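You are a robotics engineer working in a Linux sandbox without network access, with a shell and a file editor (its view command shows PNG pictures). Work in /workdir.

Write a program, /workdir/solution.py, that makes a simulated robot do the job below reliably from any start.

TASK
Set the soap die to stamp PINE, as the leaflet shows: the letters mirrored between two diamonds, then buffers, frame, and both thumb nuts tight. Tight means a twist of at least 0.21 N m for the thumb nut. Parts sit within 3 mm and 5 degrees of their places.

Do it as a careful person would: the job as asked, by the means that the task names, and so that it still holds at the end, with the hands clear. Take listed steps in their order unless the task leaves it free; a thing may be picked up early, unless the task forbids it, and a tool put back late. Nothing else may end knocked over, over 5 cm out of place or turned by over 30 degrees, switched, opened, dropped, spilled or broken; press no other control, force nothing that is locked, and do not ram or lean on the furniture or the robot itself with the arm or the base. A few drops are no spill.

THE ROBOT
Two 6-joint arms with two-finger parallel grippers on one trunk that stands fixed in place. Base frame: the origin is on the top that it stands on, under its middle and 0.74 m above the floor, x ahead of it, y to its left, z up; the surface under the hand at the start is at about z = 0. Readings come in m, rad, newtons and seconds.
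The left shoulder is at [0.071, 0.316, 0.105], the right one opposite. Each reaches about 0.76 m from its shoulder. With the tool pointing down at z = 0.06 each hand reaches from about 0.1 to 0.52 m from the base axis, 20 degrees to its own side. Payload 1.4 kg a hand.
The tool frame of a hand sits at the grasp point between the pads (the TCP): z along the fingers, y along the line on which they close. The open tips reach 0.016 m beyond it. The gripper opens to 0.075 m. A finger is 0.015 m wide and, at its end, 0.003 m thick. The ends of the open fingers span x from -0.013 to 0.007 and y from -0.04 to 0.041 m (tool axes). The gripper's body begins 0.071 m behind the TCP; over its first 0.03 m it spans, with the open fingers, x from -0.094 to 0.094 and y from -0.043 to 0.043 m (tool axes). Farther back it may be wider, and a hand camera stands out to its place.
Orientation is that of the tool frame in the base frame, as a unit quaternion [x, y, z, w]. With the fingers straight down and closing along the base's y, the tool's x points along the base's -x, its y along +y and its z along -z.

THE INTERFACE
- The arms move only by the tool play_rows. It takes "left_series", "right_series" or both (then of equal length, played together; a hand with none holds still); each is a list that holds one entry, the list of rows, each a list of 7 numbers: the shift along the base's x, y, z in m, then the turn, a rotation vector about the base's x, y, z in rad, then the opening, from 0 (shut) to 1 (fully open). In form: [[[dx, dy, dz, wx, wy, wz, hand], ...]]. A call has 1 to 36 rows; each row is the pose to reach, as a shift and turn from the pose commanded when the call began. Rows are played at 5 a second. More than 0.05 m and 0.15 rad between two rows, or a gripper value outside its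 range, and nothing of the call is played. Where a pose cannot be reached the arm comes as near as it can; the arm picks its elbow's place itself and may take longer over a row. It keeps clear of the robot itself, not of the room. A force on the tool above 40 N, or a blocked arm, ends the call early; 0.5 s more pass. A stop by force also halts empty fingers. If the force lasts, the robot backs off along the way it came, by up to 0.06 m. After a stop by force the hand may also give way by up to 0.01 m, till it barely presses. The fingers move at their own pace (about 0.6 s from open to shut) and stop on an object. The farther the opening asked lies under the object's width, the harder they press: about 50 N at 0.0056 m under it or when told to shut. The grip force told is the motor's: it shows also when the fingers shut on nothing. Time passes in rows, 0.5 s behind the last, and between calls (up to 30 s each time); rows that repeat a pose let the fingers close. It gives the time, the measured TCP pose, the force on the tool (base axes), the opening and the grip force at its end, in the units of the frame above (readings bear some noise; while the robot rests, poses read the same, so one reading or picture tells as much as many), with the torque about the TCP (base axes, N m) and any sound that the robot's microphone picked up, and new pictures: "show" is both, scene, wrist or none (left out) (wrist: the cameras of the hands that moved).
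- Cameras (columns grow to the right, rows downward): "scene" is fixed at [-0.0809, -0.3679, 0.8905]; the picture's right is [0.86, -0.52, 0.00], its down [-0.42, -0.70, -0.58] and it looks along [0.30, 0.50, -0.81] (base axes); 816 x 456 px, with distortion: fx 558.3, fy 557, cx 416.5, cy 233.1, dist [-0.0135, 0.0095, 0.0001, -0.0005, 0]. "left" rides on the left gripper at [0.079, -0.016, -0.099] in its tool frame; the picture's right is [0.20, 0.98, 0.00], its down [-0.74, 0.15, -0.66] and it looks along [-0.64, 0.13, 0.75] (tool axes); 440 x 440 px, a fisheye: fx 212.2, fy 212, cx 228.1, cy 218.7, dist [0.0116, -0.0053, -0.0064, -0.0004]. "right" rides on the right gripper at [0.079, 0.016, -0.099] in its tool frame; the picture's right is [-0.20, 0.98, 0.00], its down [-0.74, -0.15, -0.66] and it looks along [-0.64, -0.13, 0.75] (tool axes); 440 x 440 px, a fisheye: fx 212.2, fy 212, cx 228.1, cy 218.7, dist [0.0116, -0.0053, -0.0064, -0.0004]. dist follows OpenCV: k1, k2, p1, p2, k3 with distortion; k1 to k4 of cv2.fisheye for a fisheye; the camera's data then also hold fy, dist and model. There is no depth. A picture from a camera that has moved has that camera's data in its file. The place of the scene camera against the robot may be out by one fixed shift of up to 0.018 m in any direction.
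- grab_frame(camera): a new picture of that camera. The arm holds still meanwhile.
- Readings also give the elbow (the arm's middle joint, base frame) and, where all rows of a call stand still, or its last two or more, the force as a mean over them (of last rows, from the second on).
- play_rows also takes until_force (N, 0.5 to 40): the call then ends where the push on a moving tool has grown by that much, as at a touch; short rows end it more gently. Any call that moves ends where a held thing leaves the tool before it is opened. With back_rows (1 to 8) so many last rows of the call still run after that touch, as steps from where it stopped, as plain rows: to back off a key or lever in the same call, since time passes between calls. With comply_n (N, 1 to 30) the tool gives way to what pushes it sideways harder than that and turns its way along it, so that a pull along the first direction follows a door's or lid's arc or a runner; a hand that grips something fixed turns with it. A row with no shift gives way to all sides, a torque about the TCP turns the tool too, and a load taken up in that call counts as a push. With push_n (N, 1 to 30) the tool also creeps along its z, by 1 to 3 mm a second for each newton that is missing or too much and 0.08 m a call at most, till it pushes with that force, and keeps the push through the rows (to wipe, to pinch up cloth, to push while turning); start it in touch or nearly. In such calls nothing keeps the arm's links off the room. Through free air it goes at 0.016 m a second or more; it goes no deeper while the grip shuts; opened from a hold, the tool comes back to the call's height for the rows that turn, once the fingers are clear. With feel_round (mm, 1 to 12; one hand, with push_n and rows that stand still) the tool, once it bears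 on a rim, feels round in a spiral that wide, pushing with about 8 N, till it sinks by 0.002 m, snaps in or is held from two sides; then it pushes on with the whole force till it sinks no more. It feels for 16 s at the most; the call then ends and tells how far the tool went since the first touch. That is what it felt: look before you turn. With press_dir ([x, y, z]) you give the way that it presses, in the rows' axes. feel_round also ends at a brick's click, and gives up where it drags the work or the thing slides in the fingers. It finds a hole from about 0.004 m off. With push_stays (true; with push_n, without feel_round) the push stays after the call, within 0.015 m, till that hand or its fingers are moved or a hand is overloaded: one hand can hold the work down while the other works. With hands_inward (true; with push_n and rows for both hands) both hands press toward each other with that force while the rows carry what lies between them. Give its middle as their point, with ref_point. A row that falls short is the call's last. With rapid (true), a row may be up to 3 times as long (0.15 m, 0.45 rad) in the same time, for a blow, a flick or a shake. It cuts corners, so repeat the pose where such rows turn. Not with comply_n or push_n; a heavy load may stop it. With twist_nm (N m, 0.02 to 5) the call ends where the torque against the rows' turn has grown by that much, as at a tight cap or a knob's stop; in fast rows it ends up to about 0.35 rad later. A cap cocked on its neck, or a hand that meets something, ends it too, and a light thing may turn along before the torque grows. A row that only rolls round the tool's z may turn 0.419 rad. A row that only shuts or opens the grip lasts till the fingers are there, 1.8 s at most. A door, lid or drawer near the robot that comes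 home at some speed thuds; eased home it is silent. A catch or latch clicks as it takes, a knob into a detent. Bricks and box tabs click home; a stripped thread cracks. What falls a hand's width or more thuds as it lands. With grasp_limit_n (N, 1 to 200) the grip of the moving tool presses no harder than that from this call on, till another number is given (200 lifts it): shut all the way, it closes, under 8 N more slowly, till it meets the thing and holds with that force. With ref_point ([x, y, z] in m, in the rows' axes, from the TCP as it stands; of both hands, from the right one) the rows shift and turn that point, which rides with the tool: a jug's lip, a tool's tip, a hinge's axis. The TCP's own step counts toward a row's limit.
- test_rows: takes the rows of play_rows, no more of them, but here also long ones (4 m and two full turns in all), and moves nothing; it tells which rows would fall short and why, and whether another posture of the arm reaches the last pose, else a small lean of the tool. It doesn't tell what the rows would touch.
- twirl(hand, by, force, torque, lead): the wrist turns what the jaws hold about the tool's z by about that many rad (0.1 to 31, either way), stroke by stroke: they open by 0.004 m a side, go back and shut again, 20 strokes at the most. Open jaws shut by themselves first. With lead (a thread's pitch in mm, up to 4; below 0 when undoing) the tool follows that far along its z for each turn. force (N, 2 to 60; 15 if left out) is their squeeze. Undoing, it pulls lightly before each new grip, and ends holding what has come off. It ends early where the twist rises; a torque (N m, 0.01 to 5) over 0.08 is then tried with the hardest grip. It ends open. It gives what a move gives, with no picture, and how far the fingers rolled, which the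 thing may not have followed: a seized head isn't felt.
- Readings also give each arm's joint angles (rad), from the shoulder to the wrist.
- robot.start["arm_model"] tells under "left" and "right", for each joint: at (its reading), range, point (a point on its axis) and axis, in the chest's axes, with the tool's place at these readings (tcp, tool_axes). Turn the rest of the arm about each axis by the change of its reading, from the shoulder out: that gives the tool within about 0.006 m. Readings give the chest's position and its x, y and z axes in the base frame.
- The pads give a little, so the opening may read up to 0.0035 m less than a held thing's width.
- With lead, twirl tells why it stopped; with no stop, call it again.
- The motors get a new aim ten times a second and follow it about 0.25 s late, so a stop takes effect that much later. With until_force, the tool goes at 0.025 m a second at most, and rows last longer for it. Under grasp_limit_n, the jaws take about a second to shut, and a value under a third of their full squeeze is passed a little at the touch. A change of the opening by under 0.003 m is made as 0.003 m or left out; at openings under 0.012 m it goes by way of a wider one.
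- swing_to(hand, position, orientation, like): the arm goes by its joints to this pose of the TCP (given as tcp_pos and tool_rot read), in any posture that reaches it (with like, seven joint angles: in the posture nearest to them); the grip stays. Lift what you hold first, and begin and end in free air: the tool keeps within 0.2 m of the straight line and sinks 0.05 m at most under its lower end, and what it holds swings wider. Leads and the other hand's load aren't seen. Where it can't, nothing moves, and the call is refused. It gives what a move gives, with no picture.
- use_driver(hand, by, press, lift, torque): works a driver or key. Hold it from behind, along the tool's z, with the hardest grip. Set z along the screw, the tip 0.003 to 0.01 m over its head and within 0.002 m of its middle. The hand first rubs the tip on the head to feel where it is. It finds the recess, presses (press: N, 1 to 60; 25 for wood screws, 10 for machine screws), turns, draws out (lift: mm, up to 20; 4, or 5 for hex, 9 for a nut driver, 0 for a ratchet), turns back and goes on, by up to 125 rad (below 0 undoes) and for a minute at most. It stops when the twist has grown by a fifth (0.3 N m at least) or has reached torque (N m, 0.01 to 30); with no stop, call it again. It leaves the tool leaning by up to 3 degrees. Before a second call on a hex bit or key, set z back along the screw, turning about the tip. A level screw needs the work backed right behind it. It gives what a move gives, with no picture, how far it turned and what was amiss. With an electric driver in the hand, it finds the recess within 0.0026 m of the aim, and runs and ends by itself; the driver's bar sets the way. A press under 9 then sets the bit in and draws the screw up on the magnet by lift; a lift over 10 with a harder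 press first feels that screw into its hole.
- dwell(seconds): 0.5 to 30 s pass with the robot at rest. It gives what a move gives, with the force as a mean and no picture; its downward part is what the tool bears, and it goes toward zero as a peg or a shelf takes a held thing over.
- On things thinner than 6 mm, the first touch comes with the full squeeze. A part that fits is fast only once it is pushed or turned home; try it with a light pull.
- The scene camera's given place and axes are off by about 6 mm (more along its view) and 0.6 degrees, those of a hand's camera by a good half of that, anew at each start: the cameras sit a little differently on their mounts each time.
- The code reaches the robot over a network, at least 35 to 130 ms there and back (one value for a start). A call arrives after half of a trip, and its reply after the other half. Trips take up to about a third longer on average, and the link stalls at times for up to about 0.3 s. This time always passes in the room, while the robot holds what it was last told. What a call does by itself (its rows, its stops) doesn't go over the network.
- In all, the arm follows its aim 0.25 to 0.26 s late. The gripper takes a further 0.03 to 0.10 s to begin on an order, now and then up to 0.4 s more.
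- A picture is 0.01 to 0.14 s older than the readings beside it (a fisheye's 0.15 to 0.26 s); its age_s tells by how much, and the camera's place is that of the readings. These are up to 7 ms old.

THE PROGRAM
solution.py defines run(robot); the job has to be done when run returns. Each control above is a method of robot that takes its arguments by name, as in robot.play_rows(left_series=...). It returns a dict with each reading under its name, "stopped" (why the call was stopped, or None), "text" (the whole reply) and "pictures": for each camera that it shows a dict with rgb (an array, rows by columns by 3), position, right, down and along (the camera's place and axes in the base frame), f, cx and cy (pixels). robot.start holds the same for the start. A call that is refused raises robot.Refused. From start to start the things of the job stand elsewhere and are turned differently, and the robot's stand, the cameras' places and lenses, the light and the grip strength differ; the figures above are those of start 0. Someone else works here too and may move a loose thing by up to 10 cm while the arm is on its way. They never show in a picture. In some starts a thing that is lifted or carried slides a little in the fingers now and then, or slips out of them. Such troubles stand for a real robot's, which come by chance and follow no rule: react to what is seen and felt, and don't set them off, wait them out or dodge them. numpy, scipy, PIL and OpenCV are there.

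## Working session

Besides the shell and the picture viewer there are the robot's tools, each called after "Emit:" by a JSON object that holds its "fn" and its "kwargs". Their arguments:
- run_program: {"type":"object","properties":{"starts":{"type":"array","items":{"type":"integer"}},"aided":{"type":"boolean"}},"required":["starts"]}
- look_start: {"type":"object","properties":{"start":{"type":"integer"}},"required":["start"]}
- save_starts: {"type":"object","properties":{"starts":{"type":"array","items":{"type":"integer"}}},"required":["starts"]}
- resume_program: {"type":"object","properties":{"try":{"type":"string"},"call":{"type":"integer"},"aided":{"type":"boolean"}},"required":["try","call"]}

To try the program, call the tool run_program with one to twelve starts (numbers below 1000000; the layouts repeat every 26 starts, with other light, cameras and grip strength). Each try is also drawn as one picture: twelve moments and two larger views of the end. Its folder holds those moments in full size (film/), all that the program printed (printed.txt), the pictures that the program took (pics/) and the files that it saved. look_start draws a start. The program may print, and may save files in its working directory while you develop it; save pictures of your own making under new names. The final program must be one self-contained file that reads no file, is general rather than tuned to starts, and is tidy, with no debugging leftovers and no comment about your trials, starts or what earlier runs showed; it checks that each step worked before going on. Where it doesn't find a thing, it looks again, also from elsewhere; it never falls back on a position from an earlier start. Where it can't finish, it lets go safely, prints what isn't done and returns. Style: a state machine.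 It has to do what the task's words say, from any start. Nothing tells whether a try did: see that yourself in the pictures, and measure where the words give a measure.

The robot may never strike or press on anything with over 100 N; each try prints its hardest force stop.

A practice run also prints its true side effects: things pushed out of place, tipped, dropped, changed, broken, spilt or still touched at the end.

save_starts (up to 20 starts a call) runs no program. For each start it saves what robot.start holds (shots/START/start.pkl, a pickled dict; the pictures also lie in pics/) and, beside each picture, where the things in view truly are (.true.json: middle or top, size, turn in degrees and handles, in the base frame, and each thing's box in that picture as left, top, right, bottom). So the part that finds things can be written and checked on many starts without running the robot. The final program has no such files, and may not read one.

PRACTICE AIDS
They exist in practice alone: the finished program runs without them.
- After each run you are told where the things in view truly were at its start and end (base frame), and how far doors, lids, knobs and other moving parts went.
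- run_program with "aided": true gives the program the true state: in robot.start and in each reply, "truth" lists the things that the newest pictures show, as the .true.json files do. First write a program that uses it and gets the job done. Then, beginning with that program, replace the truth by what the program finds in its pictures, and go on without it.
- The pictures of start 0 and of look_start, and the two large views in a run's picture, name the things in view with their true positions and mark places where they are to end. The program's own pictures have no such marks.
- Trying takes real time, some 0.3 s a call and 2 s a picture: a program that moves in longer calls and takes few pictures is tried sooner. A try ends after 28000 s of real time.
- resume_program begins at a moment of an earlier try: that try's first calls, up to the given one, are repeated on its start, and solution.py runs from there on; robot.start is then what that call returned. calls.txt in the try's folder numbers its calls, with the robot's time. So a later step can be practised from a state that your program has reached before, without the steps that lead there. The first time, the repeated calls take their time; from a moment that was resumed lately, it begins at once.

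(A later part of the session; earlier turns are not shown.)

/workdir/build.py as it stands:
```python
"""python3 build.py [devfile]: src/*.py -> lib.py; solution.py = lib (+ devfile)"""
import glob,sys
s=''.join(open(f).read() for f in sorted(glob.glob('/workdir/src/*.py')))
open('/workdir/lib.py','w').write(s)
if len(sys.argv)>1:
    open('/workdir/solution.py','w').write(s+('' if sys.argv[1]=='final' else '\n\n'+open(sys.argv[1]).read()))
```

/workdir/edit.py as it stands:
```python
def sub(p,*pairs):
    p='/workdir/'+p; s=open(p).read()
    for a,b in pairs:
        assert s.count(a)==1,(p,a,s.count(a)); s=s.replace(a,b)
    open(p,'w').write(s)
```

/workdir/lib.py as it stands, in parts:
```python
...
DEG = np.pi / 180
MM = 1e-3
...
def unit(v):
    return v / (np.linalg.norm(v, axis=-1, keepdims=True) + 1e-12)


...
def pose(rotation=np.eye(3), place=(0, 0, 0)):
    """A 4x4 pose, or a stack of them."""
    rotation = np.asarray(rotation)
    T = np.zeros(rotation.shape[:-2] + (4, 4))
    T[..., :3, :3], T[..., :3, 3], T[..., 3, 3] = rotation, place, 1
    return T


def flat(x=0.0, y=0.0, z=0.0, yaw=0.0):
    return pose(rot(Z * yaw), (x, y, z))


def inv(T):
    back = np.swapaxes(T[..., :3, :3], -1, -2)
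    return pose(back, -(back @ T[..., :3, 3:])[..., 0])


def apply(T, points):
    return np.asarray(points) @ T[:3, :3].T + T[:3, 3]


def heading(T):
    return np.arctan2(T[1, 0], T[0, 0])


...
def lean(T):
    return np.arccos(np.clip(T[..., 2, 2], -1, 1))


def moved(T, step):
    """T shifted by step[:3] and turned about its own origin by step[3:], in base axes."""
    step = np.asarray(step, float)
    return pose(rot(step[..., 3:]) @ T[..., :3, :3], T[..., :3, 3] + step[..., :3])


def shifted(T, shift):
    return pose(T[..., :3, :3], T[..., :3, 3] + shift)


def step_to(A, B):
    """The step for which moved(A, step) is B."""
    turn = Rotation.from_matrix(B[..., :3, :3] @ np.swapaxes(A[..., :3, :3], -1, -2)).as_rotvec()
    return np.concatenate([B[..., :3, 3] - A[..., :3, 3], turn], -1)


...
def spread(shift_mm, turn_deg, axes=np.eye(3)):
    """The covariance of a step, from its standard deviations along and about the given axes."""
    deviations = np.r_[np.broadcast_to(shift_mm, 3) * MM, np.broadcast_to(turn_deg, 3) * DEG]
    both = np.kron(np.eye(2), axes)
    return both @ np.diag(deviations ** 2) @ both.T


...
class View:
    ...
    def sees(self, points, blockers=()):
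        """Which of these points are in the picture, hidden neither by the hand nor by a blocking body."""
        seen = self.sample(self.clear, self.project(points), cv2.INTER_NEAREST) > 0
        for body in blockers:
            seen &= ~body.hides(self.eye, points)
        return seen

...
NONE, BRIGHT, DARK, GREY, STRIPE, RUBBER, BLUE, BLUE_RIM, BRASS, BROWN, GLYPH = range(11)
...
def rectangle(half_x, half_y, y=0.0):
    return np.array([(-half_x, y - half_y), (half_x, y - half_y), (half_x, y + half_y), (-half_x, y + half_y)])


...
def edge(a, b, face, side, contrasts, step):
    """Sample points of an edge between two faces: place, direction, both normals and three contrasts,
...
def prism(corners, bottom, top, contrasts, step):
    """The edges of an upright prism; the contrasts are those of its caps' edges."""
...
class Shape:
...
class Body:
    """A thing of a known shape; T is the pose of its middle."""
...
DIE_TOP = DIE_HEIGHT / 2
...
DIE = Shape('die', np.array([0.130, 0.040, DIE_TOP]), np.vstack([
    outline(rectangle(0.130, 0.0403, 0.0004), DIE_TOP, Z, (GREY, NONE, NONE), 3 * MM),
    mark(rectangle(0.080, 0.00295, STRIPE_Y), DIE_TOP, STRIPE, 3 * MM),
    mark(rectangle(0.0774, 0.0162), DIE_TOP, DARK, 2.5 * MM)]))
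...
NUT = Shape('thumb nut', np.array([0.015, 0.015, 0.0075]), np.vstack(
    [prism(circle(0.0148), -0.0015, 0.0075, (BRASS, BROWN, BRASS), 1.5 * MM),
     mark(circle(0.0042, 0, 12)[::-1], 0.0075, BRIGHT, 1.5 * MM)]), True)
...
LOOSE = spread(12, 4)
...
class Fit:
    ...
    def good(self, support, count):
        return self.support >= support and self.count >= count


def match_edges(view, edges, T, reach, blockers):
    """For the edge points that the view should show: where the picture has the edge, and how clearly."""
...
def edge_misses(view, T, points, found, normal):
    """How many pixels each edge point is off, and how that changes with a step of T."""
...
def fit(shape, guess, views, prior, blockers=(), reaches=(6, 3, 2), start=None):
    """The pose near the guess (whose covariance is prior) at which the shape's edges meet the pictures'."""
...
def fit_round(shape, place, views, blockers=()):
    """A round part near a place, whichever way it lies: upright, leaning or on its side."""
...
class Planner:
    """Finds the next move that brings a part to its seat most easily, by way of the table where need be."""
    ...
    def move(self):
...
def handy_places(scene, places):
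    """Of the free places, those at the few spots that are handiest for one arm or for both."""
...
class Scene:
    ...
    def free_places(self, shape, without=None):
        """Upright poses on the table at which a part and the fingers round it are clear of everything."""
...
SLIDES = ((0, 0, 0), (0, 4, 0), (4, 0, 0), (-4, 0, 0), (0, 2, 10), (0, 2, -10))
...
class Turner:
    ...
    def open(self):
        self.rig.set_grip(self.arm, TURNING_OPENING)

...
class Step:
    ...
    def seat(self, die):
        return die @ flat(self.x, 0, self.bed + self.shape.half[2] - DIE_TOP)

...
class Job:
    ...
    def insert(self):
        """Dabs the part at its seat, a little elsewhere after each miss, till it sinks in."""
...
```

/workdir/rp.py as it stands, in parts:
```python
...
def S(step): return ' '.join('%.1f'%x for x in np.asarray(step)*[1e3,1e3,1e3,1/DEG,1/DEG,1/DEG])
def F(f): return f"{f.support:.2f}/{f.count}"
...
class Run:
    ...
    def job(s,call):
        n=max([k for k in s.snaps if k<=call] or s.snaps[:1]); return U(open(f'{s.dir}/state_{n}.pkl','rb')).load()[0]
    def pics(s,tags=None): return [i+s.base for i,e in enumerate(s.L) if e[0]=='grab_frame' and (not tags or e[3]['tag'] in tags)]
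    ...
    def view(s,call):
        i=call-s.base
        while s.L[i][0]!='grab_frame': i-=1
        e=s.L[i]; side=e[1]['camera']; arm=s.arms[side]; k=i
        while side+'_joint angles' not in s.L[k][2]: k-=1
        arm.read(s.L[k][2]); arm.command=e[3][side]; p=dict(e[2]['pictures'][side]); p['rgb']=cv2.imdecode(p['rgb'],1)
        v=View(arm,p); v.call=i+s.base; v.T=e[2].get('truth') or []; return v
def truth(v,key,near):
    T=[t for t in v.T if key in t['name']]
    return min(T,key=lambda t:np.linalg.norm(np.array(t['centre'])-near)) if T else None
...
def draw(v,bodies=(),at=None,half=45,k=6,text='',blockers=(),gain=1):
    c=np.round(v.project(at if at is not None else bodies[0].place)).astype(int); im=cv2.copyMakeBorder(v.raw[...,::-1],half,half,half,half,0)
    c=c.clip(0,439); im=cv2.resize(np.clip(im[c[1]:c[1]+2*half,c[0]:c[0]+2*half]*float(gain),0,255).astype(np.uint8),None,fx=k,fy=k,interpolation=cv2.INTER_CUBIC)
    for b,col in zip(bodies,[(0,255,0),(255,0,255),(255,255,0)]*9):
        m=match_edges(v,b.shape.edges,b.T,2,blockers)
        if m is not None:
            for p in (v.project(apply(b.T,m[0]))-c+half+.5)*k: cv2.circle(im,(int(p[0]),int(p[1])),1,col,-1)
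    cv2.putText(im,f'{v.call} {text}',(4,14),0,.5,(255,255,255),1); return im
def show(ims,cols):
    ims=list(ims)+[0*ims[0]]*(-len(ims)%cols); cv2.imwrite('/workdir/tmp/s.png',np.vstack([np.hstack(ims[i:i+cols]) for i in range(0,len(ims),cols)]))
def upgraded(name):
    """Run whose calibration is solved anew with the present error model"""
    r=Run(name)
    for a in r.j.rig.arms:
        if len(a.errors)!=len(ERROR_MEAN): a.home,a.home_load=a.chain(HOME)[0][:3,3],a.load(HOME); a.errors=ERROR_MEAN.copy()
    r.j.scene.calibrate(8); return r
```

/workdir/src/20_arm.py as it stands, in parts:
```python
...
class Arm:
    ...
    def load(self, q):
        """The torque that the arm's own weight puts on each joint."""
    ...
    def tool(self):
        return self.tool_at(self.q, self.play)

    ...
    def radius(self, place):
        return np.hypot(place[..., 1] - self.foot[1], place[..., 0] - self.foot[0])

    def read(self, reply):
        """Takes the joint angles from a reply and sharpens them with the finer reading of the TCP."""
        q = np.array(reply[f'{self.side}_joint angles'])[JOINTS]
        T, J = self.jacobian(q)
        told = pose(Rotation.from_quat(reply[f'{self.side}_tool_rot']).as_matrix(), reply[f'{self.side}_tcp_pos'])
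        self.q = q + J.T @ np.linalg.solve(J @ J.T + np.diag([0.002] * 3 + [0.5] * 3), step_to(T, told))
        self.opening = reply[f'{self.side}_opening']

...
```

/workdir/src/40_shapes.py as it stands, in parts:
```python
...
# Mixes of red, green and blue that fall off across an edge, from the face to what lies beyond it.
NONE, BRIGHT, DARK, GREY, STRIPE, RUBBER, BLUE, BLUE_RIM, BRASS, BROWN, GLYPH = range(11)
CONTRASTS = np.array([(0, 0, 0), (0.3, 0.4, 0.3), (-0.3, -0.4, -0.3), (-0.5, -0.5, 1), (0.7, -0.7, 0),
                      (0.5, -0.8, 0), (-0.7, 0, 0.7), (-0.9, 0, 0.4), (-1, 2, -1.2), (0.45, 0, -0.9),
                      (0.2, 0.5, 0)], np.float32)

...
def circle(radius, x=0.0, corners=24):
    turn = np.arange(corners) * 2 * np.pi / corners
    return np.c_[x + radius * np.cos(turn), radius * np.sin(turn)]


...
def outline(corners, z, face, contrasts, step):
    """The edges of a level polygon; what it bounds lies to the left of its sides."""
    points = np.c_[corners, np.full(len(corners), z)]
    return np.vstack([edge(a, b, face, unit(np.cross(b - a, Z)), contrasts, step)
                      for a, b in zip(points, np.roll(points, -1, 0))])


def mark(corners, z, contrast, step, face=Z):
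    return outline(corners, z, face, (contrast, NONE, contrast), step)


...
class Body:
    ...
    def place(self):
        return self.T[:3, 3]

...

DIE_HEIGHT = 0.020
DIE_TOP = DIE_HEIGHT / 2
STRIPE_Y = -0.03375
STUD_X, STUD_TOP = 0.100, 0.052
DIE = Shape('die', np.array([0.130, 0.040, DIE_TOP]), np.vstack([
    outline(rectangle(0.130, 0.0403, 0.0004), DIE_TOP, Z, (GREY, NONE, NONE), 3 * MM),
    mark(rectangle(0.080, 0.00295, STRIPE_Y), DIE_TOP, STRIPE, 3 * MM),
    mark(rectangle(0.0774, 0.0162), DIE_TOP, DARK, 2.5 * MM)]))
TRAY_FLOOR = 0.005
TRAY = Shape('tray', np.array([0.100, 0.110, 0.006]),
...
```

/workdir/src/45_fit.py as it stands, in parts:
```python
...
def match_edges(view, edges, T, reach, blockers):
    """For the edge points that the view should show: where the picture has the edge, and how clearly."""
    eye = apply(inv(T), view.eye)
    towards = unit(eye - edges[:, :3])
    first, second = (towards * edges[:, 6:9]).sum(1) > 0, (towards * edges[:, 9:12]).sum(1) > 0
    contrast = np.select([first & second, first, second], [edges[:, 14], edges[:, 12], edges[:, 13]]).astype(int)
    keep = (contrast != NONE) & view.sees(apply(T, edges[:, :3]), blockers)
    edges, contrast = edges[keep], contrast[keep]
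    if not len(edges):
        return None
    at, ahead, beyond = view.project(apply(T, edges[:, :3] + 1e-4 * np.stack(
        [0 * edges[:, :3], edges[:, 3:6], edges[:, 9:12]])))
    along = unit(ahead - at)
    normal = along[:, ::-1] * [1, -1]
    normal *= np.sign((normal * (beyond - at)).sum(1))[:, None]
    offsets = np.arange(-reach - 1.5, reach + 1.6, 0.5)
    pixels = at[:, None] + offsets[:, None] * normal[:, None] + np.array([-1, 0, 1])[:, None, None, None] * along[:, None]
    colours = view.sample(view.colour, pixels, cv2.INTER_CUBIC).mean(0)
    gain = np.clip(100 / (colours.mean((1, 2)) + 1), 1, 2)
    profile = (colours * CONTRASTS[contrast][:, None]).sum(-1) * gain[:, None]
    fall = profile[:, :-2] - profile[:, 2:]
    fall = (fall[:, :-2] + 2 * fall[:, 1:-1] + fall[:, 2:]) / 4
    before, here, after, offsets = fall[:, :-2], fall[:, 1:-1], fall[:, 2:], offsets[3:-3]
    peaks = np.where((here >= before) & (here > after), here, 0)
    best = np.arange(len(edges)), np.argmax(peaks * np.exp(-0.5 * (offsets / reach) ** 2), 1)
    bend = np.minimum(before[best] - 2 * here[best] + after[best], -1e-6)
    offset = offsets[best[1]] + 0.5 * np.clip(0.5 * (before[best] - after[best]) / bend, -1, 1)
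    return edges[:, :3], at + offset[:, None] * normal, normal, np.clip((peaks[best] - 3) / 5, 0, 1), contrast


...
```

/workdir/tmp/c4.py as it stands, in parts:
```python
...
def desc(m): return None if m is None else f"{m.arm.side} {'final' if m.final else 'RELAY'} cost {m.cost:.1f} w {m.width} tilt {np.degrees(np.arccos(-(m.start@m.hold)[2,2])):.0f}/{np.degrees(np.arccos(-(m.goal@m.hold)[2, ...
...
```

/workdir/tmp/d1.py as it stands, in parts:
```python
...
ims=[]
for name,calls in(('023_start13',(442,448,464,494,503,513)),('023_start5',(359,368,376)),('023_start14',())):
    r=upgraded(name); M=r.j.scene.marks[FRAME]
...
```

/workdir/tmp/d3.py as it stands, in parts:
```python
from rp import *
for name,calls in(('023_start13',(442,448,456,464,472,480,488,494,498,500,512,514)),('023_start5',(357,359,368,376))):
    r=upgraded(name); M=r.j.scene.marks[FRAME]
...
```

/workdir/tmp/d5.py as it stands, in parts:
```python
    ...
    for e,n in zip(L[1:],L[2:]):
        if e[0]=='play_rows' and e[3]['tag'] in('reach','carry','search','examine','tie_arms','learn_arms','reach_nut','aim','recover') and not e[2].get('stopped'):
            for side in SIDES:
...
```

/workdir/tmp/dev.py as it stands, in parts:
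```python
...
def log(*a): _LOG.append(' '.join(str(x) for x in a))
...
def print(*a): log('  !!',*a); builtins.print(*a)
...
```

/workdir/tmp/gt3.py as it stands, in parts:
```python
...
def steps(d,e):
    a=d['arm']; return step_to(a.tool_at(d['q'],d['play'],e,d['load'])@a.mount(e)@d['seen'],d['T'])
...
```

```bash
cd /workdir && cat > tmp/e1.py <<'EOF'
from rp import *
r=upgraded('023_start0'); j=r.job(466); sc=j.scene; sc0=r.j.scene
print('die',sc0.die.T[:3,3]*1e3,heading(sc0.die.T)/DEG)
die=sc0.die
seated=[Body(s.shape,s.seat(die.T)) for s in j.steps if s.body]
ims=[]
for c in (484,486,503,431,433):
    v=r.view(c)
    t=truth(v,'nut',v.tool[:3,3]); nut=Body(NUT,flat(*t['centre']))
    f=fit(DIE,die.T,[v],spread((4,4,.15),(.08,.08,1.5)),sc0.studs+seated+[nut],(5,3,2,2))
    print(c,F(f),S(step_to(die.T,f.T)),'sd',np.sqrt(np.diag(np.linalg.inv(f.information[np.ix_([0,1,5],[0,1,5])])))*[1e3,1e3,57])
    if c in(484,486,433): ims.append(draw(v,[Body(DIE,f.T)],at=nut.place,half=110,k=3,blockers=sc0.studs+seated+[nut]))
show(ims,3)
EOF
./py tmp/e1.py
```

```text
die [320.7 150.   10. ] -90.06185096788661
484 0.73/101 -0.6 1.1 0.0 0.0 0.0 0.1 sd [0.2 1.  0.1]
486 0.71/89 -1.3 0.3 -0.0 0.0 0.0 0.1 sd [0.2 0.9 0.1]
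503 0.68/86 -1.0 0.1 -0.0 0.0 0.0 0.3 sd [ 0.3 26.3  0.1]
431 0.88/127 -0.6 -0.3 0.0 0.0 -0.0 -0.1 sd [0.1 0.8 0.1]
433 0.90/129 -0.5 -0.5 -0.0 0.0 0.0 -0.2 sd [0.1 0.8 0.1]
```

View /workdir/tmp/s.png

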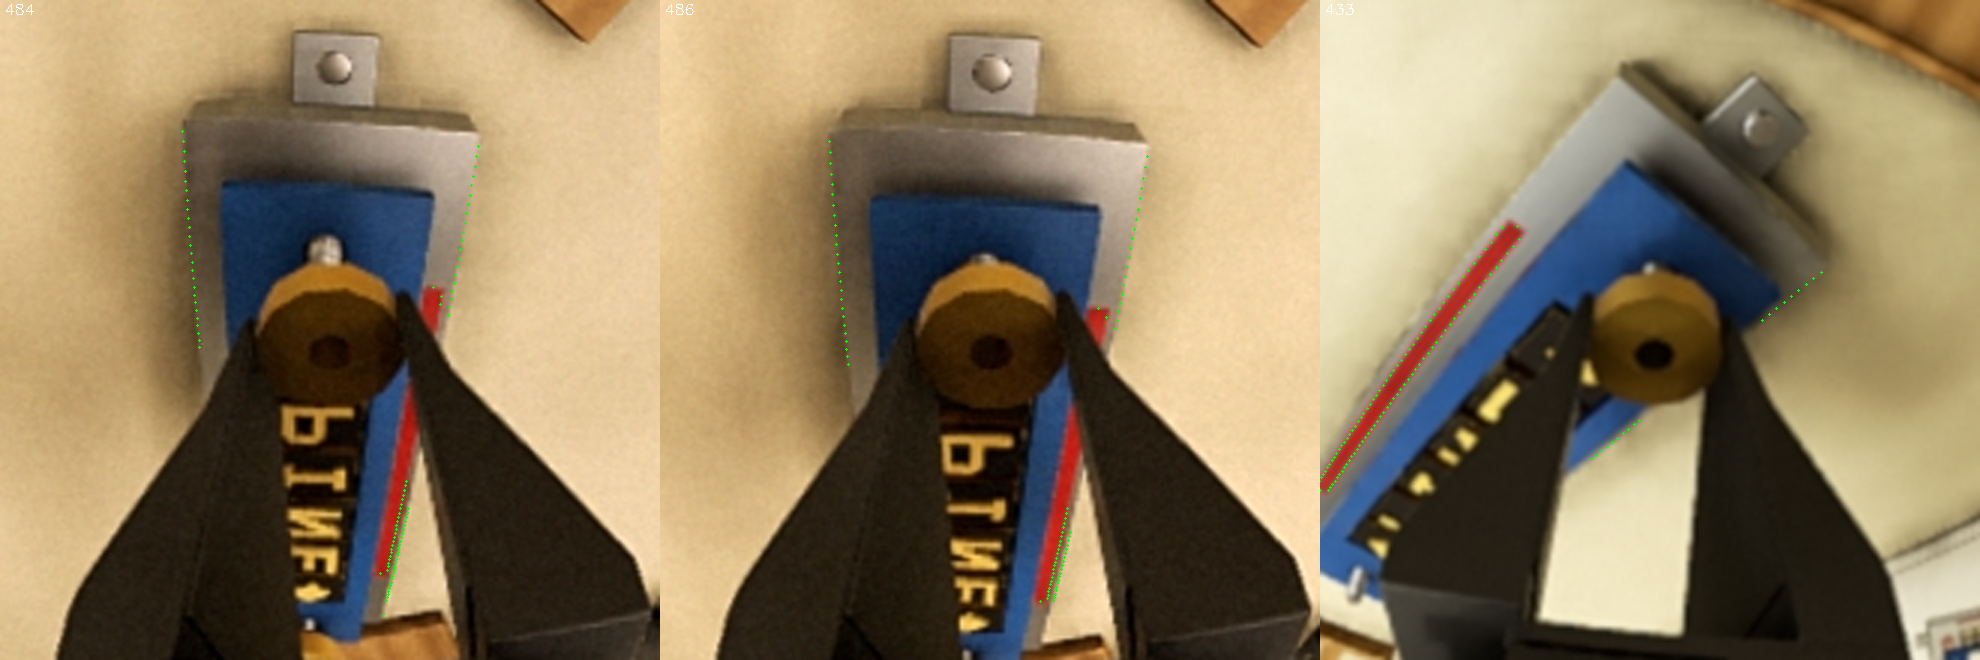

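```bash
cd /workdir && cat > tmp/e2.py <<'EOF'
from rp import *
from scipy.optimize import minimize
data=[]
for name in ('023_start0','023_start2','023_start5','023_start8','023_start14','023_start18'):
    r=upgraded(name); sc=r.j.scene
    for c in r.pics(['learn_arms','tie_arms'])[:14]:
        v=r.view(c)
        if np.linalg.norm(v.eye-sc.die.place)>.3: continue
        f=fit(DIE,sc.die.T,[v],LOOSE,(),(8,5,3,2,2))
        if f.good(.7,170): data.append((v,f.T))
print(len(data))
pickle.dump([(v.raw,v.camera,T) for v,T in data],open('tmp/lug.pkl','wb'))
def lug(x1,hy,h):
    out=[]
    for s in (1,-1):
        e=prism(rectangle((x1-.13)/2,hy)+((x1+.13)/2,0),-DIE_TOP,-DIE_TOP+h,(GREY,GREY,NONE),1.5*MM)
        e=e[e[:,0]>.132]
        if s<0: e[:,[0,1,3,4,6,7,9,10]]*=-1
        out.append(e)
    return np.vstack(out)
def score(p,show_=False):
    e=lug(*(np.array(p)*MM)); hits=[];ms=[]
    for v,T in data:
        m=match_edges(v,e,T,3,[Body(DIE,shifted(T,-2*MM*Z))])
        if m is None: continue
        miss,_=edge_misses(v,T,*m[:3]); hits.append(m[3]*np.exp(-.5*(miss/.8)**2)); ms.append(np.c_[m[0]*1e3,miss,m[3]])
    if show_: return np.vstack(ms)
    return -np.concatenate(hits).mean()
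best=min(((score((x,y,h)),x,y,h) for x in (148,150,152,154,156) for y in (10,11,12.5) for h in (3,5)))
print(best)
res=minimize(score,best[1:],method='Nelder-Mead',options=dict(xatol=.05,fatol=1e-3,initial_simplex=np.array(best[1:])+np.vstack([np.zeros(3),np.eye(3)*.7]))); print(res.x,res.fun)
M=score(res.x,True)
for nm,k in (('top end',(np.abs(M[:,0])>res.x[0]-.1)&(M[:,2]>-9)),('bot end',(np.abs(M[:,0])>res.x[0]-.1)&(M[:,2]<-9.9)),('top side',(np.abs(M[:,0])<res.x[0]-.1)&(M[:,2]>-9)),('bot side',(np.abs(M[:,0])<res.x[0]-.1)&(M[:,2]<-9.9))):
    print(nm,k.sum(),'miss %.2f sd %.2f w %.2f'%(np.median(M[k,3]),1.48*np.median(np.abs(M[k,3]-np.median(M[k,3]))),M[k,4].mean()))
L=Shape('l',None,lug(*(res.x*MM)))
show([draw(v,[Body(L,T)],at=apply(T,(s*.14,0,-.008)),half=30,k=6) for v,T in data[::4] for s in (-1,1) if v.sees(apply(T,[(s*.14,0,-.008)]))[0]][:10],5)
EOF
./py tmp/e2.py
```

```text
30
(np.float64(-0.6598852304553524), 152, 12.5, 5)
[151.4  11.7   5.8] -0.7185671350362405
top end 793 miss 0.07 sd 0.26 w 0.89
bot end 0 miss nan sd nan w nan
top side 357 miss -0.35 sd 0.52 w 0.81
bot side 239 miss 0.36 sd 0.36 w 0.69
numpy/_core/fromnumeric.py:3860: RuntimeWarning: Mean of empty slice.
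  return _methods._mean(a, axis=axis, dtype=dtype,
numpy/_core/_methods.py:144: RuntimeWarning: invalid value encountered in scalar divide
  ret = ret.dtype.type(ret / rcount)
/workdir/tmp/e2.py:34: RuntimeWarning: Mean of empty slice.
  print(nm,k.sum(),'miss %.2f sd %.2f w %.2f'%(np.median(M[k,3]),1.48*np.median(np.abs(M[k,3]-np.median(M[k,3]))),M[k,4].mean()))
```

View /workdir/tmp/s.png

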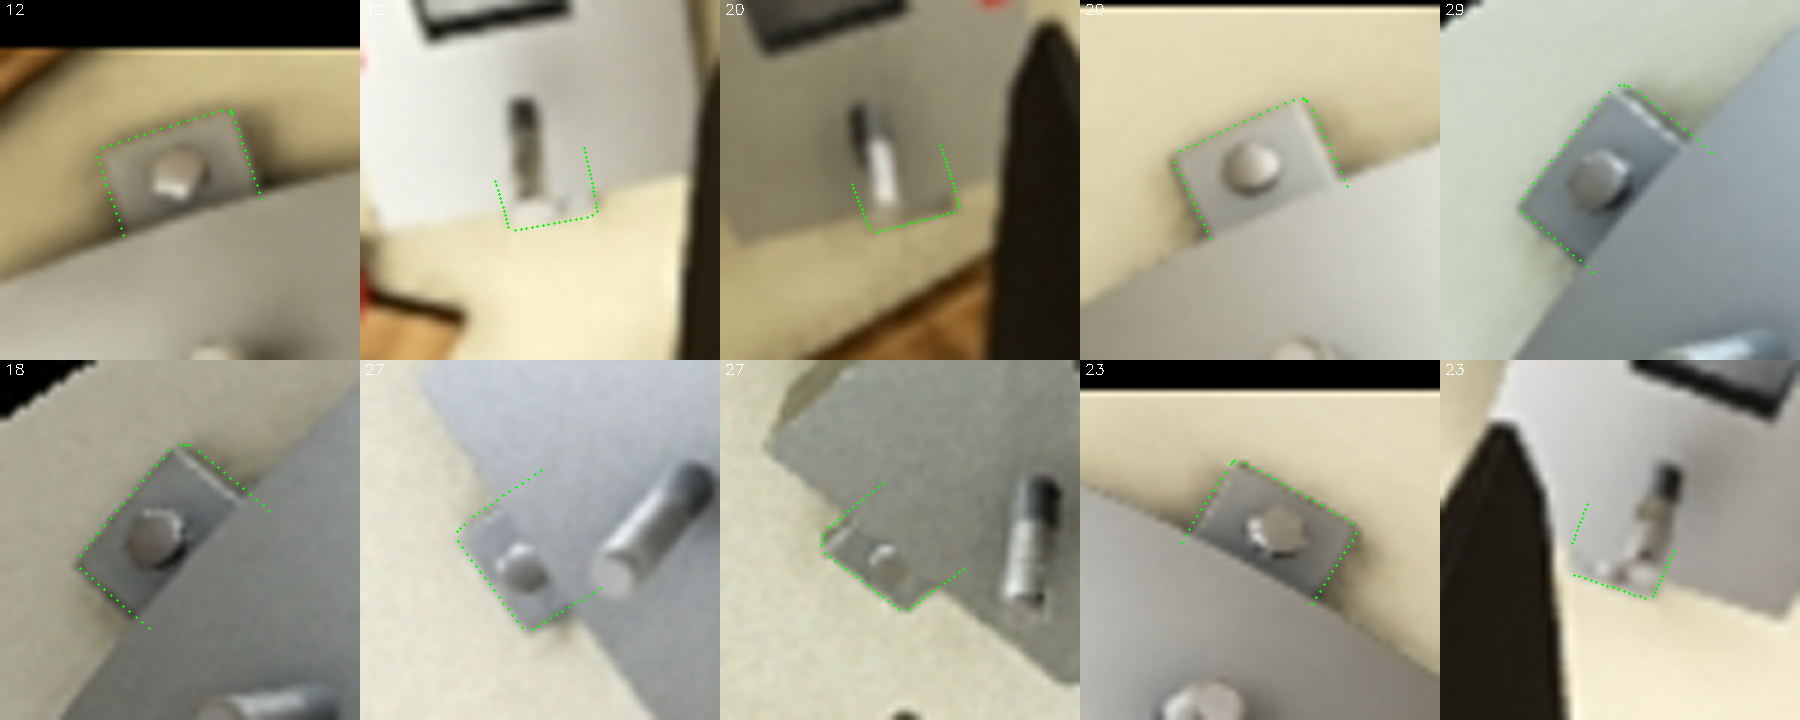

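```bash
cd /workdir && cat > tmp/e3.py <<'EOF'
from rp import *
rows=[]
def lug(x1,h):
    return np.vstack([edge(np.array([s*x1,-.011,z]),np.array([s*x1,.011,z]),f*[s,1,1],s*X,c,1.5*MM) for s in(1,-1) for z,f,c in ((h-DIE_TOP,np.array([.65,0,.76]),(GREY,NONE,NONE)),(-DIE_TOP,-Z,(NONE,GREY,NONE)))])
e=lug(.152,.005)
for name in ('023_start0','023_start2','023_start4','023_start8','023_start14','023_start18'):
    r=upgraded(name); sc=r.j.scene
    for c in r.pics(['learn_arms','tie_arms','check','aim','carry']):
        if c>330: break
        v=r.view(c)
        if np.linalg.norm(v.eye-sc.die.place)>.3: continue
        f=fit(DIE,sc.die.T,[v],spread((4,4,1),(.3,.3,1.5)),sc.studs,(6,3,2,2))
        if not f.good(.6,120): continue
        m=match_edges(v,e,f.T,3,sc.studs)
        if m is None: continue
        miss,J=edge_misses(v,f.T,*m[:3])
        for s in(1,-1):
          for top in(0,1):
            k=(np.sign(m[0][:,0])==s)&((m[0][:,2]>-.009)==top)&(m[3]>.5)
            if k.sum()>5:
                jx=(J[k,:3]@f.T[:3,0]).mean()*s; jz=J[k,2].mean()
                rows.append((top,np.median(miss[k]),jx*1e-3,jz*1e-3,k.sum()))
R=np.array(rows)
for top in(0,1):
    A=R[R[:,0]==top]; print(top,len(A),'dx median %.2f sd %.2f'%(np.median(-A[:,1]/A[:,2]),1.48*np.median(np.abs(A[:,1]/A[:,2]-np.median(A[:,1]/A[:,2])))))
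    if top:
        w=np.ones(len(A))
        for _ in range(8):
            p=np.linalg.lstsq(A[:,2:4]*w[:,None],-A[:,1]*w,rcond=None)[0]; res=A[:,1]+A[:,2:4]@p; w=1/np.sqrt(1+(res/.4)**2)
        print('dx,dh %.2f %.2f'%tuple(p),'res %.2f'%(1.48*np.median(np.abs(res))),np.percentile(A[:,3]/A[:,2],[5,50,95]))
EOF
./py tmp/e3.py
```

```text
0 2 dx median -0.14 sd 0.18
1 113 dx median -0.18 sd 0.23
dx,dh 0.13 -0.53 res 0.18 [0.1 0.6 1.1]
```

```bash
cd /workdir && cat edit.py && python3 - <<'EOF'
from edit import sub
sub('src/40_shapes.py',
("""DIE = Shape('die', np.array([0.130, 0.040, DIE_TOP]), np.vstack([
    outline(rectangle(0.130, 0.0403, 0.0004), DIE_TOP, Z, (GREY, NONE, NONE), 3 * MM),
    mark(rectangle(0.080, 0.00295, STRIPE_Y), DIE_TOP, STRIPE, 3 * MM),
    mark(rectangle(0.0774, 0.0162), DIE_TOP, DARK, 2.5 * MM)]))
""","""DIE = Shape('die', np.array([0.130, 0.040, DIE_TOP]), np.vstack([
    outline(rectangle(0.130, 0.0403, 0.0004), DIE_TOP, Z, (GREY, NONE, NONE), 3 * MM),
    mark(rectangle(0.080, 0.00295, STRIPE_Y), DIE_TOP, STRIPE, 3 * MM),
    mark(rectangle(0.0774, 0.0162), DIE_TOP, DARK, 2.5 * MM), lug_end(X), lug_end(-X)]))
"""),
("""DIE_HEIGHT = 0.020
""","""def lug_end(way):
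    \"\"\"The outer edges of a lug at the die's foot; the upper one counts only where the die does not hide it.\"\"\"
    a, b = (0.152 * way + y * Y - DIE_TOP * Z for y in (-0.011, 0.011))
    return np.vstack([edge(a + 0.0046 * Z, b + 0.0046 * Z, unit(0.85 * way + Z), way, (GREY, NONE, NONE), 1.5 * MM),
                      edge(a, b, -Z, way, (NONE, GREY, NONE), 1.5 * MM)])


DIE_HEIGHT = 0.020
"""))
EOF
python3 build.py; ./py tmp/e1.py
cat > tmp/e4.py <<'EOF'
from rp import *
import sys; sys.path.insert(0,'tmp')
from c4 import *
r=upgraded('023_start7'); j=r.j; sc=j.scene
print([ (b.shape.name,(b.place*1e3).round().tolist(),b.sure) for b in sc.loose])
b=[b for b in sc.loose if b.shape.name=='diamond' and b.place[0]>.3][0]
seat=j.steps[4].seat(sc.die.T)
p=Planner(sc,b,seat)
for a in p.arms: print(a.side,a.radius(b.place),np.sort(p.picks[a].min(1))[:8])
fp=sc.free_places(b.shape,b); print(len(fp)//24, (np.unique(handy_places(sc,fp)[:,:2,3],axis=0)*1e3).tolist())
print(desc(p.move()))
print([ (e[0],e[3]['tag'],[k for k in e[2] if 'short' in k]) for e in r.L[188:200]])
EOF
./py tmp/e4.py
```

```text
def sub(p,*pairs):
    p='/workdir/'+p; s=open(p).read()
    for a,b in pairs:
        assert s.count(a)==1,(p,a,s.count(a)); s=s.replace(a,b)
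    open(p,'w').write(s)
die [320.7 150.   10. ] -90.06185096788661
484 0.76/116 -0.6 1.2 0.0 0.0 0.0 0.0 sd [0.2 0.3 0.1]
486 0.75/103 -1.3 0.7 -0.0 0.0 0.0 0.1 sd [0.2 0.2 0.1]
503 0.73/97 -1.0 2.4 -0.0 0.0 0.0 0.3 sd [0.2 0.2 0.1]
431 0.86/141 -0.6 0.1 0.0 0.0 0.0 -0.1 sd [0.1 0.3 0.1]
433 0.89/143 -0.5 -0.2 -0.0 0.0 0.0 -0.1 sd [0.1 0.3 0.1]
[('frame', [456.0, -584.0, 17.0], True), ('P', [248.0, -36.0, 19.0], True), ('I', [302.0, -4.0, 19.0], True), ('diamond', [220.0, 13.0, 19.0], True), ('diamond', [356.0, 28.0, 19.0], True), ('E', [273.0, 45.0, 19.0], True), ('N', [191.0, 62.0, 19.0], True), ('H', [327.0, 76.0, 19.0], True), ('L', [245.0, 93.0, 19.0], True), ('T', [298.0, 125.0, 19.0], True), ('buffer', [224.0, -506.0, 12.0], False), ('buffer', [218.0, -556.0, 14.0], False), ('thumb nut', [179.0, -604.0, 15.0], False), ('thumb nut', [178.0, -666.0, 12.0], False), ('thumb nut', [373.0, 51.0, 13.0], False), ('thumb nut', [371.0, 11.0, 13.0], False), ('thumb nut', [249.0, 127.0, 12.0], False)]
left 0.4022552805863074 [inf inf inf inf inf inf inf inf]
right 0.4414766867565822 [inf inf inf inf inf inf inf inf]
199 [[140.0, -120.0], [160.0, -79.99999999999996], [180.0, -120.0], [220.0, -159.99999999999997], [280.0, -439.99999999999994], [280.0, 240.0], [320.0, -439.99999999999994], [320.0, 240.0], [360.0, -439.99999999999994], [360.0, 220.00000000000009]]
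None
[('play_rows', 'press_home', []), ('play_rows', 'press_home', []), ('play_rows', 'press_home', []), ('grab_frame', 'check', []), ('test_rows', 'plan', []), ('test_rows', 'plan', []), ('play_rows', 'reach', []), ('grab_frame', 'reach', []), ('play_rows', 'reach', []), ('grab_frame', 'reach', []), ('play_rows', 'reach', []), ('grab_frame', 'grasp', [])]
```

```bash
cd /workdir && cat > tmp/e5.py <<'EOF'
import glob,re,numpy as np
from collections import defaultdict
st=defaultdict(list)
for f in sorted(glob.glob('runs/023_*/log.txt')):
    L=open(f).read().split('\n'); step=None; prev=None
    for i,l in enumerate(L):
        m=re.match(r'\d+ \d+s (.{3,9}?) (plan|grasp)',l)
        if m: step=m.group(1)
        if 'held' in l and '|' in l:
            a=l.split(); fa=float(a[8].split('/')[0]); fb=float(a[17].split('/')[0])
            kind='nut' if 'thu' in step else 'buf' if 'buf' in step else 'frame' if 'frame' in step else 'block'
            if 'ADOPTED' in l: print(f[9:16],kind,l.strip()[5:])
            else: st[kind].append((fa,fb-fa))
for k,v in st.items(): v=np.array(v); print(k,len(v),np.percentile(v[:,0],[0,2,10,50,90]),np.percentile(v[:,1],[50,90,98,100]).round(2))
EOF
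./py tmp/e5.py | cut -c1-170 | tail -50
```

```text
start0/ nut 579 -1.7 0.2 1.6 0.1 -20.5 0.0 0.49/55 | slid -1.7 0.2 1.6 0.1 -20.5 0.0 0.57/59 px 3.1 ADOPTED tz 2 tilt 1
start0/ nut 637 -3.1 -0.0 0.1 0.1 -26.9 0.0 0.55/55 | slid -3.1 -0.0 0.1 0.1 -26.9 0.0 0.64/55 px 3.3 ADOPTED tz 0 tilt 1
start0/ nut 659 -2.7 0.0 -0.8 0.0 -26.1 0.0 0.61/55 | slid -2.7 0.0 -0.8 0.0 -26.1 0.0 0.73/57 px 3.5 ADOPTED tz -0 tilt 1
start0/ nut 687 -0.0 0.1 -2.8 0.1 -20.2 0.0 0.54/55 | slid -0.0 0.1 -2.8 0.1 -20.2 0.0 0.64/57 px 3.5 ADOPTED tz -2 tilt 1
start0/ nut 760 -3.8 0.2 3.0 0.1 -20.2 0.0 0.53/55 | slid -3.8 0.2 3.0 0.1 -20.2 0.0 0.62/59 px 3.3 ADOPTED tz 4 tilt 0
start0/ nut 915 -0.2 0.0 -0.3 0.0 -26.8 0.0 0.55/54 | slid -0.2 0.0 -0.3 0.0 -26.8 0.0 0.66/55 px 3.6 ADOPTED tz -0 tilt 1
start13 block 171 -3.4 0.7 6.4 0.0 -2.5 0.1 0.39/85 | slid -3.4 0.7 6.4 0.0 -2.5 0.1 0.77/87 px 2.4 ADOPTED tz -1 tilt 2
start13 frame 522 -0.2 -0.3 -0.2 -0.3 0.3 0.3 0.74/300 | slid -0.3 -0.3 -0.6 -0.1 0.3 0.3 0.74/301 px 2.5 ADOPTED tz 0 tilt 1
start13 frame 530 11.6 -0.3 -4.3 -0.6 0.5 0.4 0.03/270 | slid 11.6 -0.3 -4.3 -0.6 0.5 0.4 0.55/293 px 8.8 ADOPTED tz -1 tilt 3
start14 frame 425 1.0 0.1 3.1 0.2 2.7 0.0 0.46/309 | slid 1.0 0.1 3.1 0.2 2.7 0.0 0.73/309 px 3.5 ADOPTED tz 1 tilt 4
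start18 block 81 0.2 0.2 -0.7 -0.1 -2.9 0.1 0.76/91 | slid -0.8 0.2 0.1 0.1 -4.8 -0.0 0.84/92 px 2.7 ADOPTED tz -1 tilt 7
start18 block 99 -0.3 -0.2 0.7 0.1 -4.6 -0.0 0.70/89 | slid -0.3 -0.2 0.7 0.1 -4.6 -0.0 0.83/89 px 2.3 ADOPTED tz 0 tilt 4
start18 frame 441 0.9 0.2 4.6 0.1 -1.2 0.2 0.41/237 | slid 0.9 0.2 4.6 0.1 -1.2 0.2 0.72/248 px 4.0 ADOPTED tz -0 tilt 2
start4/ nut 483 1.2 0.1 0.2 -0.0 -0.6 -0.0 0.62/57 | slid 1.9 -0.0 -0.6 -0.0 0.1 -0.0 0.65/57 px 2.6 ADOPTED tz 0 tilt 2
start5/ nut 1819 -1.4 0.3 1.2 0.1 -19.5 0.0 0.32/52 | slid -1.4 0.3 1.2 0.1 -19.5 0.0 0.43/58 px 3.6 ADOPTED tz 2 tilt 1
start5/ nut 1824 -0.4 -0.1 -3.0 -0.0 -10.7 0.0 0.34/59 | slid -0.4 -0.1 -3.0 -0.0 -10.7 0.0 0.53/53 px 2.5 ADOPTED tz -0 tilt 12
start5/ nut 1846 -2.4 0.0 0.1 -0.1 -24.0 -0.0 0.49/57 | slid -2.4 0.0 0.1 -0.1 -24.0 -0.0 0.60/57 px 3.1 ADOPTED tz -0 tilt 0
start8/ nut 469 -3.0 -0.0 0.8 0.0 -28.0 0.0 0.10/54 | slid -3.0 -0.0 0.8 0.0 -28.0 0.0 0.68/54 px 4.4 ADOPTED tz 3 tilt 0
block 345 [0.44   0.4588 0.5    0.74   0.9   ] [0.02 0.28 0.32 0.37]
buf 70 [0.51   0.5828 0.736  0.83   0.912 ] [0.02 0.08 0.1  0.15]
frame 169 [0.66   0.6936 0.75   0.81   0.82  ] [0.01 0.02 0.02 0.03]
nut 141 [0.39 0.42 0.48 0.57 0.68] [0.03 0.08 0.17 0.24]
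```

```bash
cd /workdir && python3 - <<'EOF'
from edit import sub
sub('src/40_shapes.py',
("NONE, BRIGHT, DARK, GREY, STRIPE, RUBBER, BLUE, BLUE_RIM, BRASS, BROWN, GLYPH = range(11)","NONE, BRIGHT, DARK, GREY, STRIPE, RUBBER, BLUE, BLUE_RIM, BRASS, BROWN, GLYPH, EITHER = range(12)"),
("""                      (0.2, 0.5, 0)], np.float32)""","""                      (0.2, 0.5, 0), (0.3, 0.4, 0)], np.float32)"""))
sub('src/45_fit.py',
("""    before, here, after, offsets = fall""","""    fall[contrast == EITHER] = np.abs(fall[contrast == EITHER])
    before, here, after, offsets = fall"""))
EOF
python3 build.py
cat > tmp/nutset.py <<'EOF'
from rp import *
D=[]
for name in sorted(glob.glob('runs/023_*')):
    try: r=upgraded(name[5:])
    except Exception as e: print(name,e); continue
    n=0
    for c in r.pics(['carry','aim','feel_height','insert']):
        e=r.L[c-r.base]; 
        if n>=24: break
        v=r.view(c)
        if not .027<v.opening<.031: continue
        t=truth(v,'nut',v.tool[:3,3])
        if not t or np.linalg.norm(np.array(t['centre'])-v.tool[:3,3])>.02 or t['tilt']>3: continue
        n+=1; v.T=t; v.name=name[9:]; D.append(v)
print(len(D)); pickle.dump(D,open('tmp/nutset.pkl','wb'))
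EOF
./py tmp/nutset.py
cat > tmp/e6.py <<'EOF'
from rp import *
D=pickle.load(open('tmp/nutset.pkl','rb'))
def model(inner,hole=BRIGHT,top=BRASS,bot=BROWN,r=.0148,z0=-.0015): return Shape('n',NUT.half,np.vstack([prism(circle(r),z0,.0075,(top,bot,inner),1.5*MM),mark(circle(.0042,0,12)[::-1],.0075,hole,1.5*MM)]),True)
def test(sh,label):
    R=[]
    for v in D:
        ax=v.tool[:3,:3]; guess=v.tool@pose(np.diag([-1.,1,-1]),(0,0,.0135))
        f=fit(sh,guess,[v],spread((0.8,0.4,0.5),(0.6,1.2,0.6),ax),(),(4,2,2))
        s=max((fit(sh,guess,[v],spread((5,0.4,5),(0.6,10,0.6),ax),(),(7,4,2,2),moved(guess,np.r_[ax@(x*MM,0,z*MM),ax[:,1]*t*DEG])) for x,z,t in SLIDES),key=lambda o:o.support)
        R.append((f.support,s.support,lean(s.T)/DEG,(s.T[2,3]-v.T['centre'][2])*1e3))
    R=np.array(R); print(label,'nom',np.percentile(R[:,0],[0,10,50]).round(2).tolist(),'slid',np.percentile(R[:,1],[0,10,50]).round(2).tolist(),'false',(R[:,2]>8).sum(),'adopt',((R[:,2]>8)&(R[:,1]>R[:,0]+.08)).sum(),'lean',np.percentile(R[:,2],[50,90]),'dz',np.percentile(R[:,3],[10,50,90]))
    return R
if __name__=='__main__':
    test(model(BRASS),'old'); test(model(EITHER),'either'); test(model(NONE),'none')
    sh=model(EITHER); ims=[]
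    for v in D[::len(D)//12][:12]:
        ax=v.tool[:3,:3]; guess=v.tool@pose(np.diag([-1.,1,-1]),(0,0,.0135)); f=fit(sh,guess,[v],spread((0.8,0.4,0.5),(0.6,1.2,0.6),ax),(),(4,2,2))
        ims.append(draw(v,[Body(sh,f.T)],half=34,k=5,text=v.name+F(f),gain=1.3))
    show(ims,6)
EOF
./py tmp/e6.py
```

```text
runs/023_start1 max() iterable argument is empty
78
old nom [0.31, 0.45, 0.55] slid [0.41, 0.53, 0.61] false 25 adopt 8 lean [ 1.9 25.4] dz [-2.9  0.3  1.5]
either nom [0.39, 0.63, 0.75] slid [0.56, 0.67, 0.79] false 0 adopt 0 lean [1.2 2.6] dz [-0.6  0.6  1.5]
none nom [0.43, 0.57, 0.71] slid [0.44, 0.66, 0.77] false 0 adopt 0 lean [0.9 2.3] dz [-0.5  0.7  1.6]
```

View /workdir/tmp/s.png

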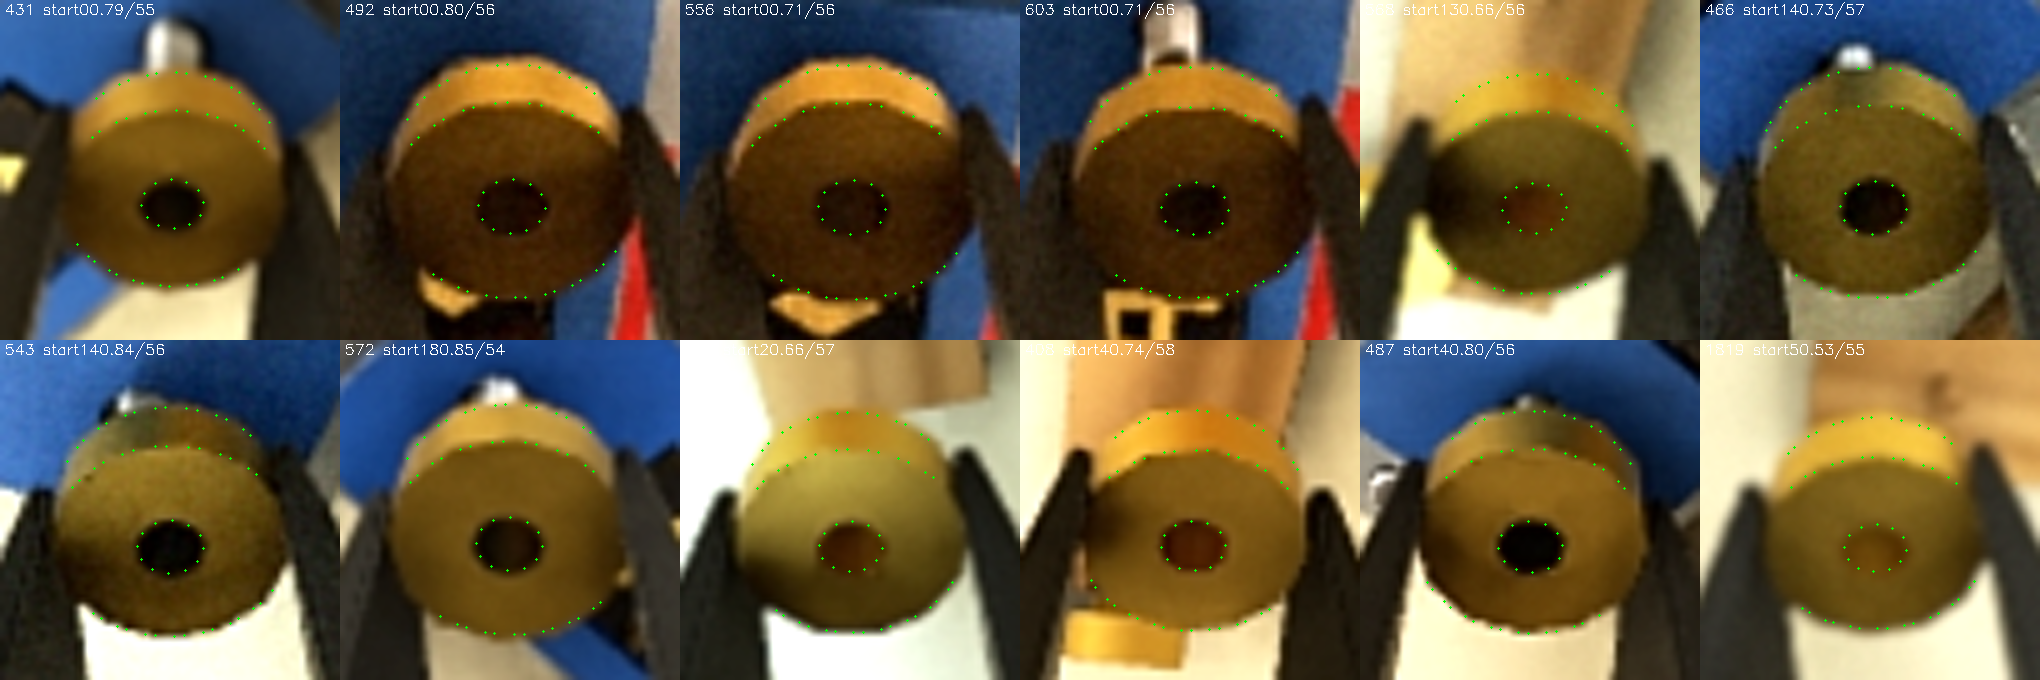

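```bash
cd /workdir && cat > tmp/e7.py <<'EOF'
import sys; sys.path.insert(0,'tmp')
from e6 import *
import lib
for z0 in (-.002,-.0025): test(model(EITHER,z0=z0),f'z0 {z0}')
test(model(EITHER,z0=-.002,r=.015),'r15')
test(model(EITHER,z0=-.002,hole=EITHER),'hole')
test(model(EITHER,z0=-.002,top=EITHER),'top')
test(model(EITHER,z0=-.002,bot=EITHER),'bot')
# loose nuts
P=[]
for name in sorted(glob.glob('runs/023_*')):
    try: r=upgraded(name[5:])
    except Exception: continue
    cs=r.pics(['examine'])
    for a,b in zip(cs[::2],cs[1::2]):
        v,w=r.view(a),r.view(b); t=truth(w,'nut',w.tool[:3,3])
        if t and np.linalg.norm((np.array(t['centre'])-w.tool[:3,3])[:2])<.03 and len(P)<60: P.append(((v,w),t,name[9:]))
print(len(P)); pickle.dump(P,open('tmp/loosenuts.pkl','wb'))
for label,sh in (('old',model(BRASS)),('new',model(EITHER,z0=-.002))):
    NUT.edges=sh.edges; R=[]
    for vs,t,n in P:
        f=fit_round(NUT,np.array(t['centre'])+(.002,-.002,0),vs); R.append((f.support,lean(f.T)/DEG,t['tilt'],*((f.T[:3,3]-t['centre'])*1e3)))
    R=np.array(R); print(label,np.percentile(R[:,0],[0,10,50]).round(2).tolist(),'lean err',np.percentile(np.abs(R[:,1]-R[:,2]),[50,90,100]),'pos',np.percentile(np.linalg.norm(R[:,3:],axis=1),[50,90,100]))
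EOF
./py tmp/e7.py
```

```text
z0 -0.002 nom [0.4, 0.67, 0.75] slid [0.56, 0.68, 0.79] false 0 adopt 0 lean [0.9 2.8] dz [-1.1  0.   1. ]
z0 -0.0025 nom [0.4, 0.66, 0.75] slid [0.57, 0.69, 0.79] false 0 adopt 0 lean [0.6 3.1] dz [-1.5 -0.5  0.5]
r15 nom [0.42, 0.66, 0.75] slid [0.55, 0.68, 0.78] false 0 adopt 0 lean [1.2 2.4] dz [-1.8 -0.6  0.4]
hole nom [0.4, 0.66, 0.76] slid [0.55, 0.68, 0.8] false 0 adopt 0 lean [0.8 3.1] dz [-1.1  0.   1. ]
top nom [0.41, 0.74, 0.84] slid [0.71, 0.81, 0.88] false 0 adopt 0 lean [0.6 3.1] dz [-0.6  0.3  1.1]
bot nom [0.4, 0.62, 0.74] slid [0.53, 0.67, 0.8] false 0 adopt 0 lean [1.4 2.2] dz [-0.1  1.   1.9]
20
old [0.59, 0.68, 0.77] lean err [0.  2.2 6. ] pos [1.4 2.3 3.4]
new [0.62, 0.69, 0.79] lean err [0.  1.1 2.5] pos [1.3 2.2 3.2]
```

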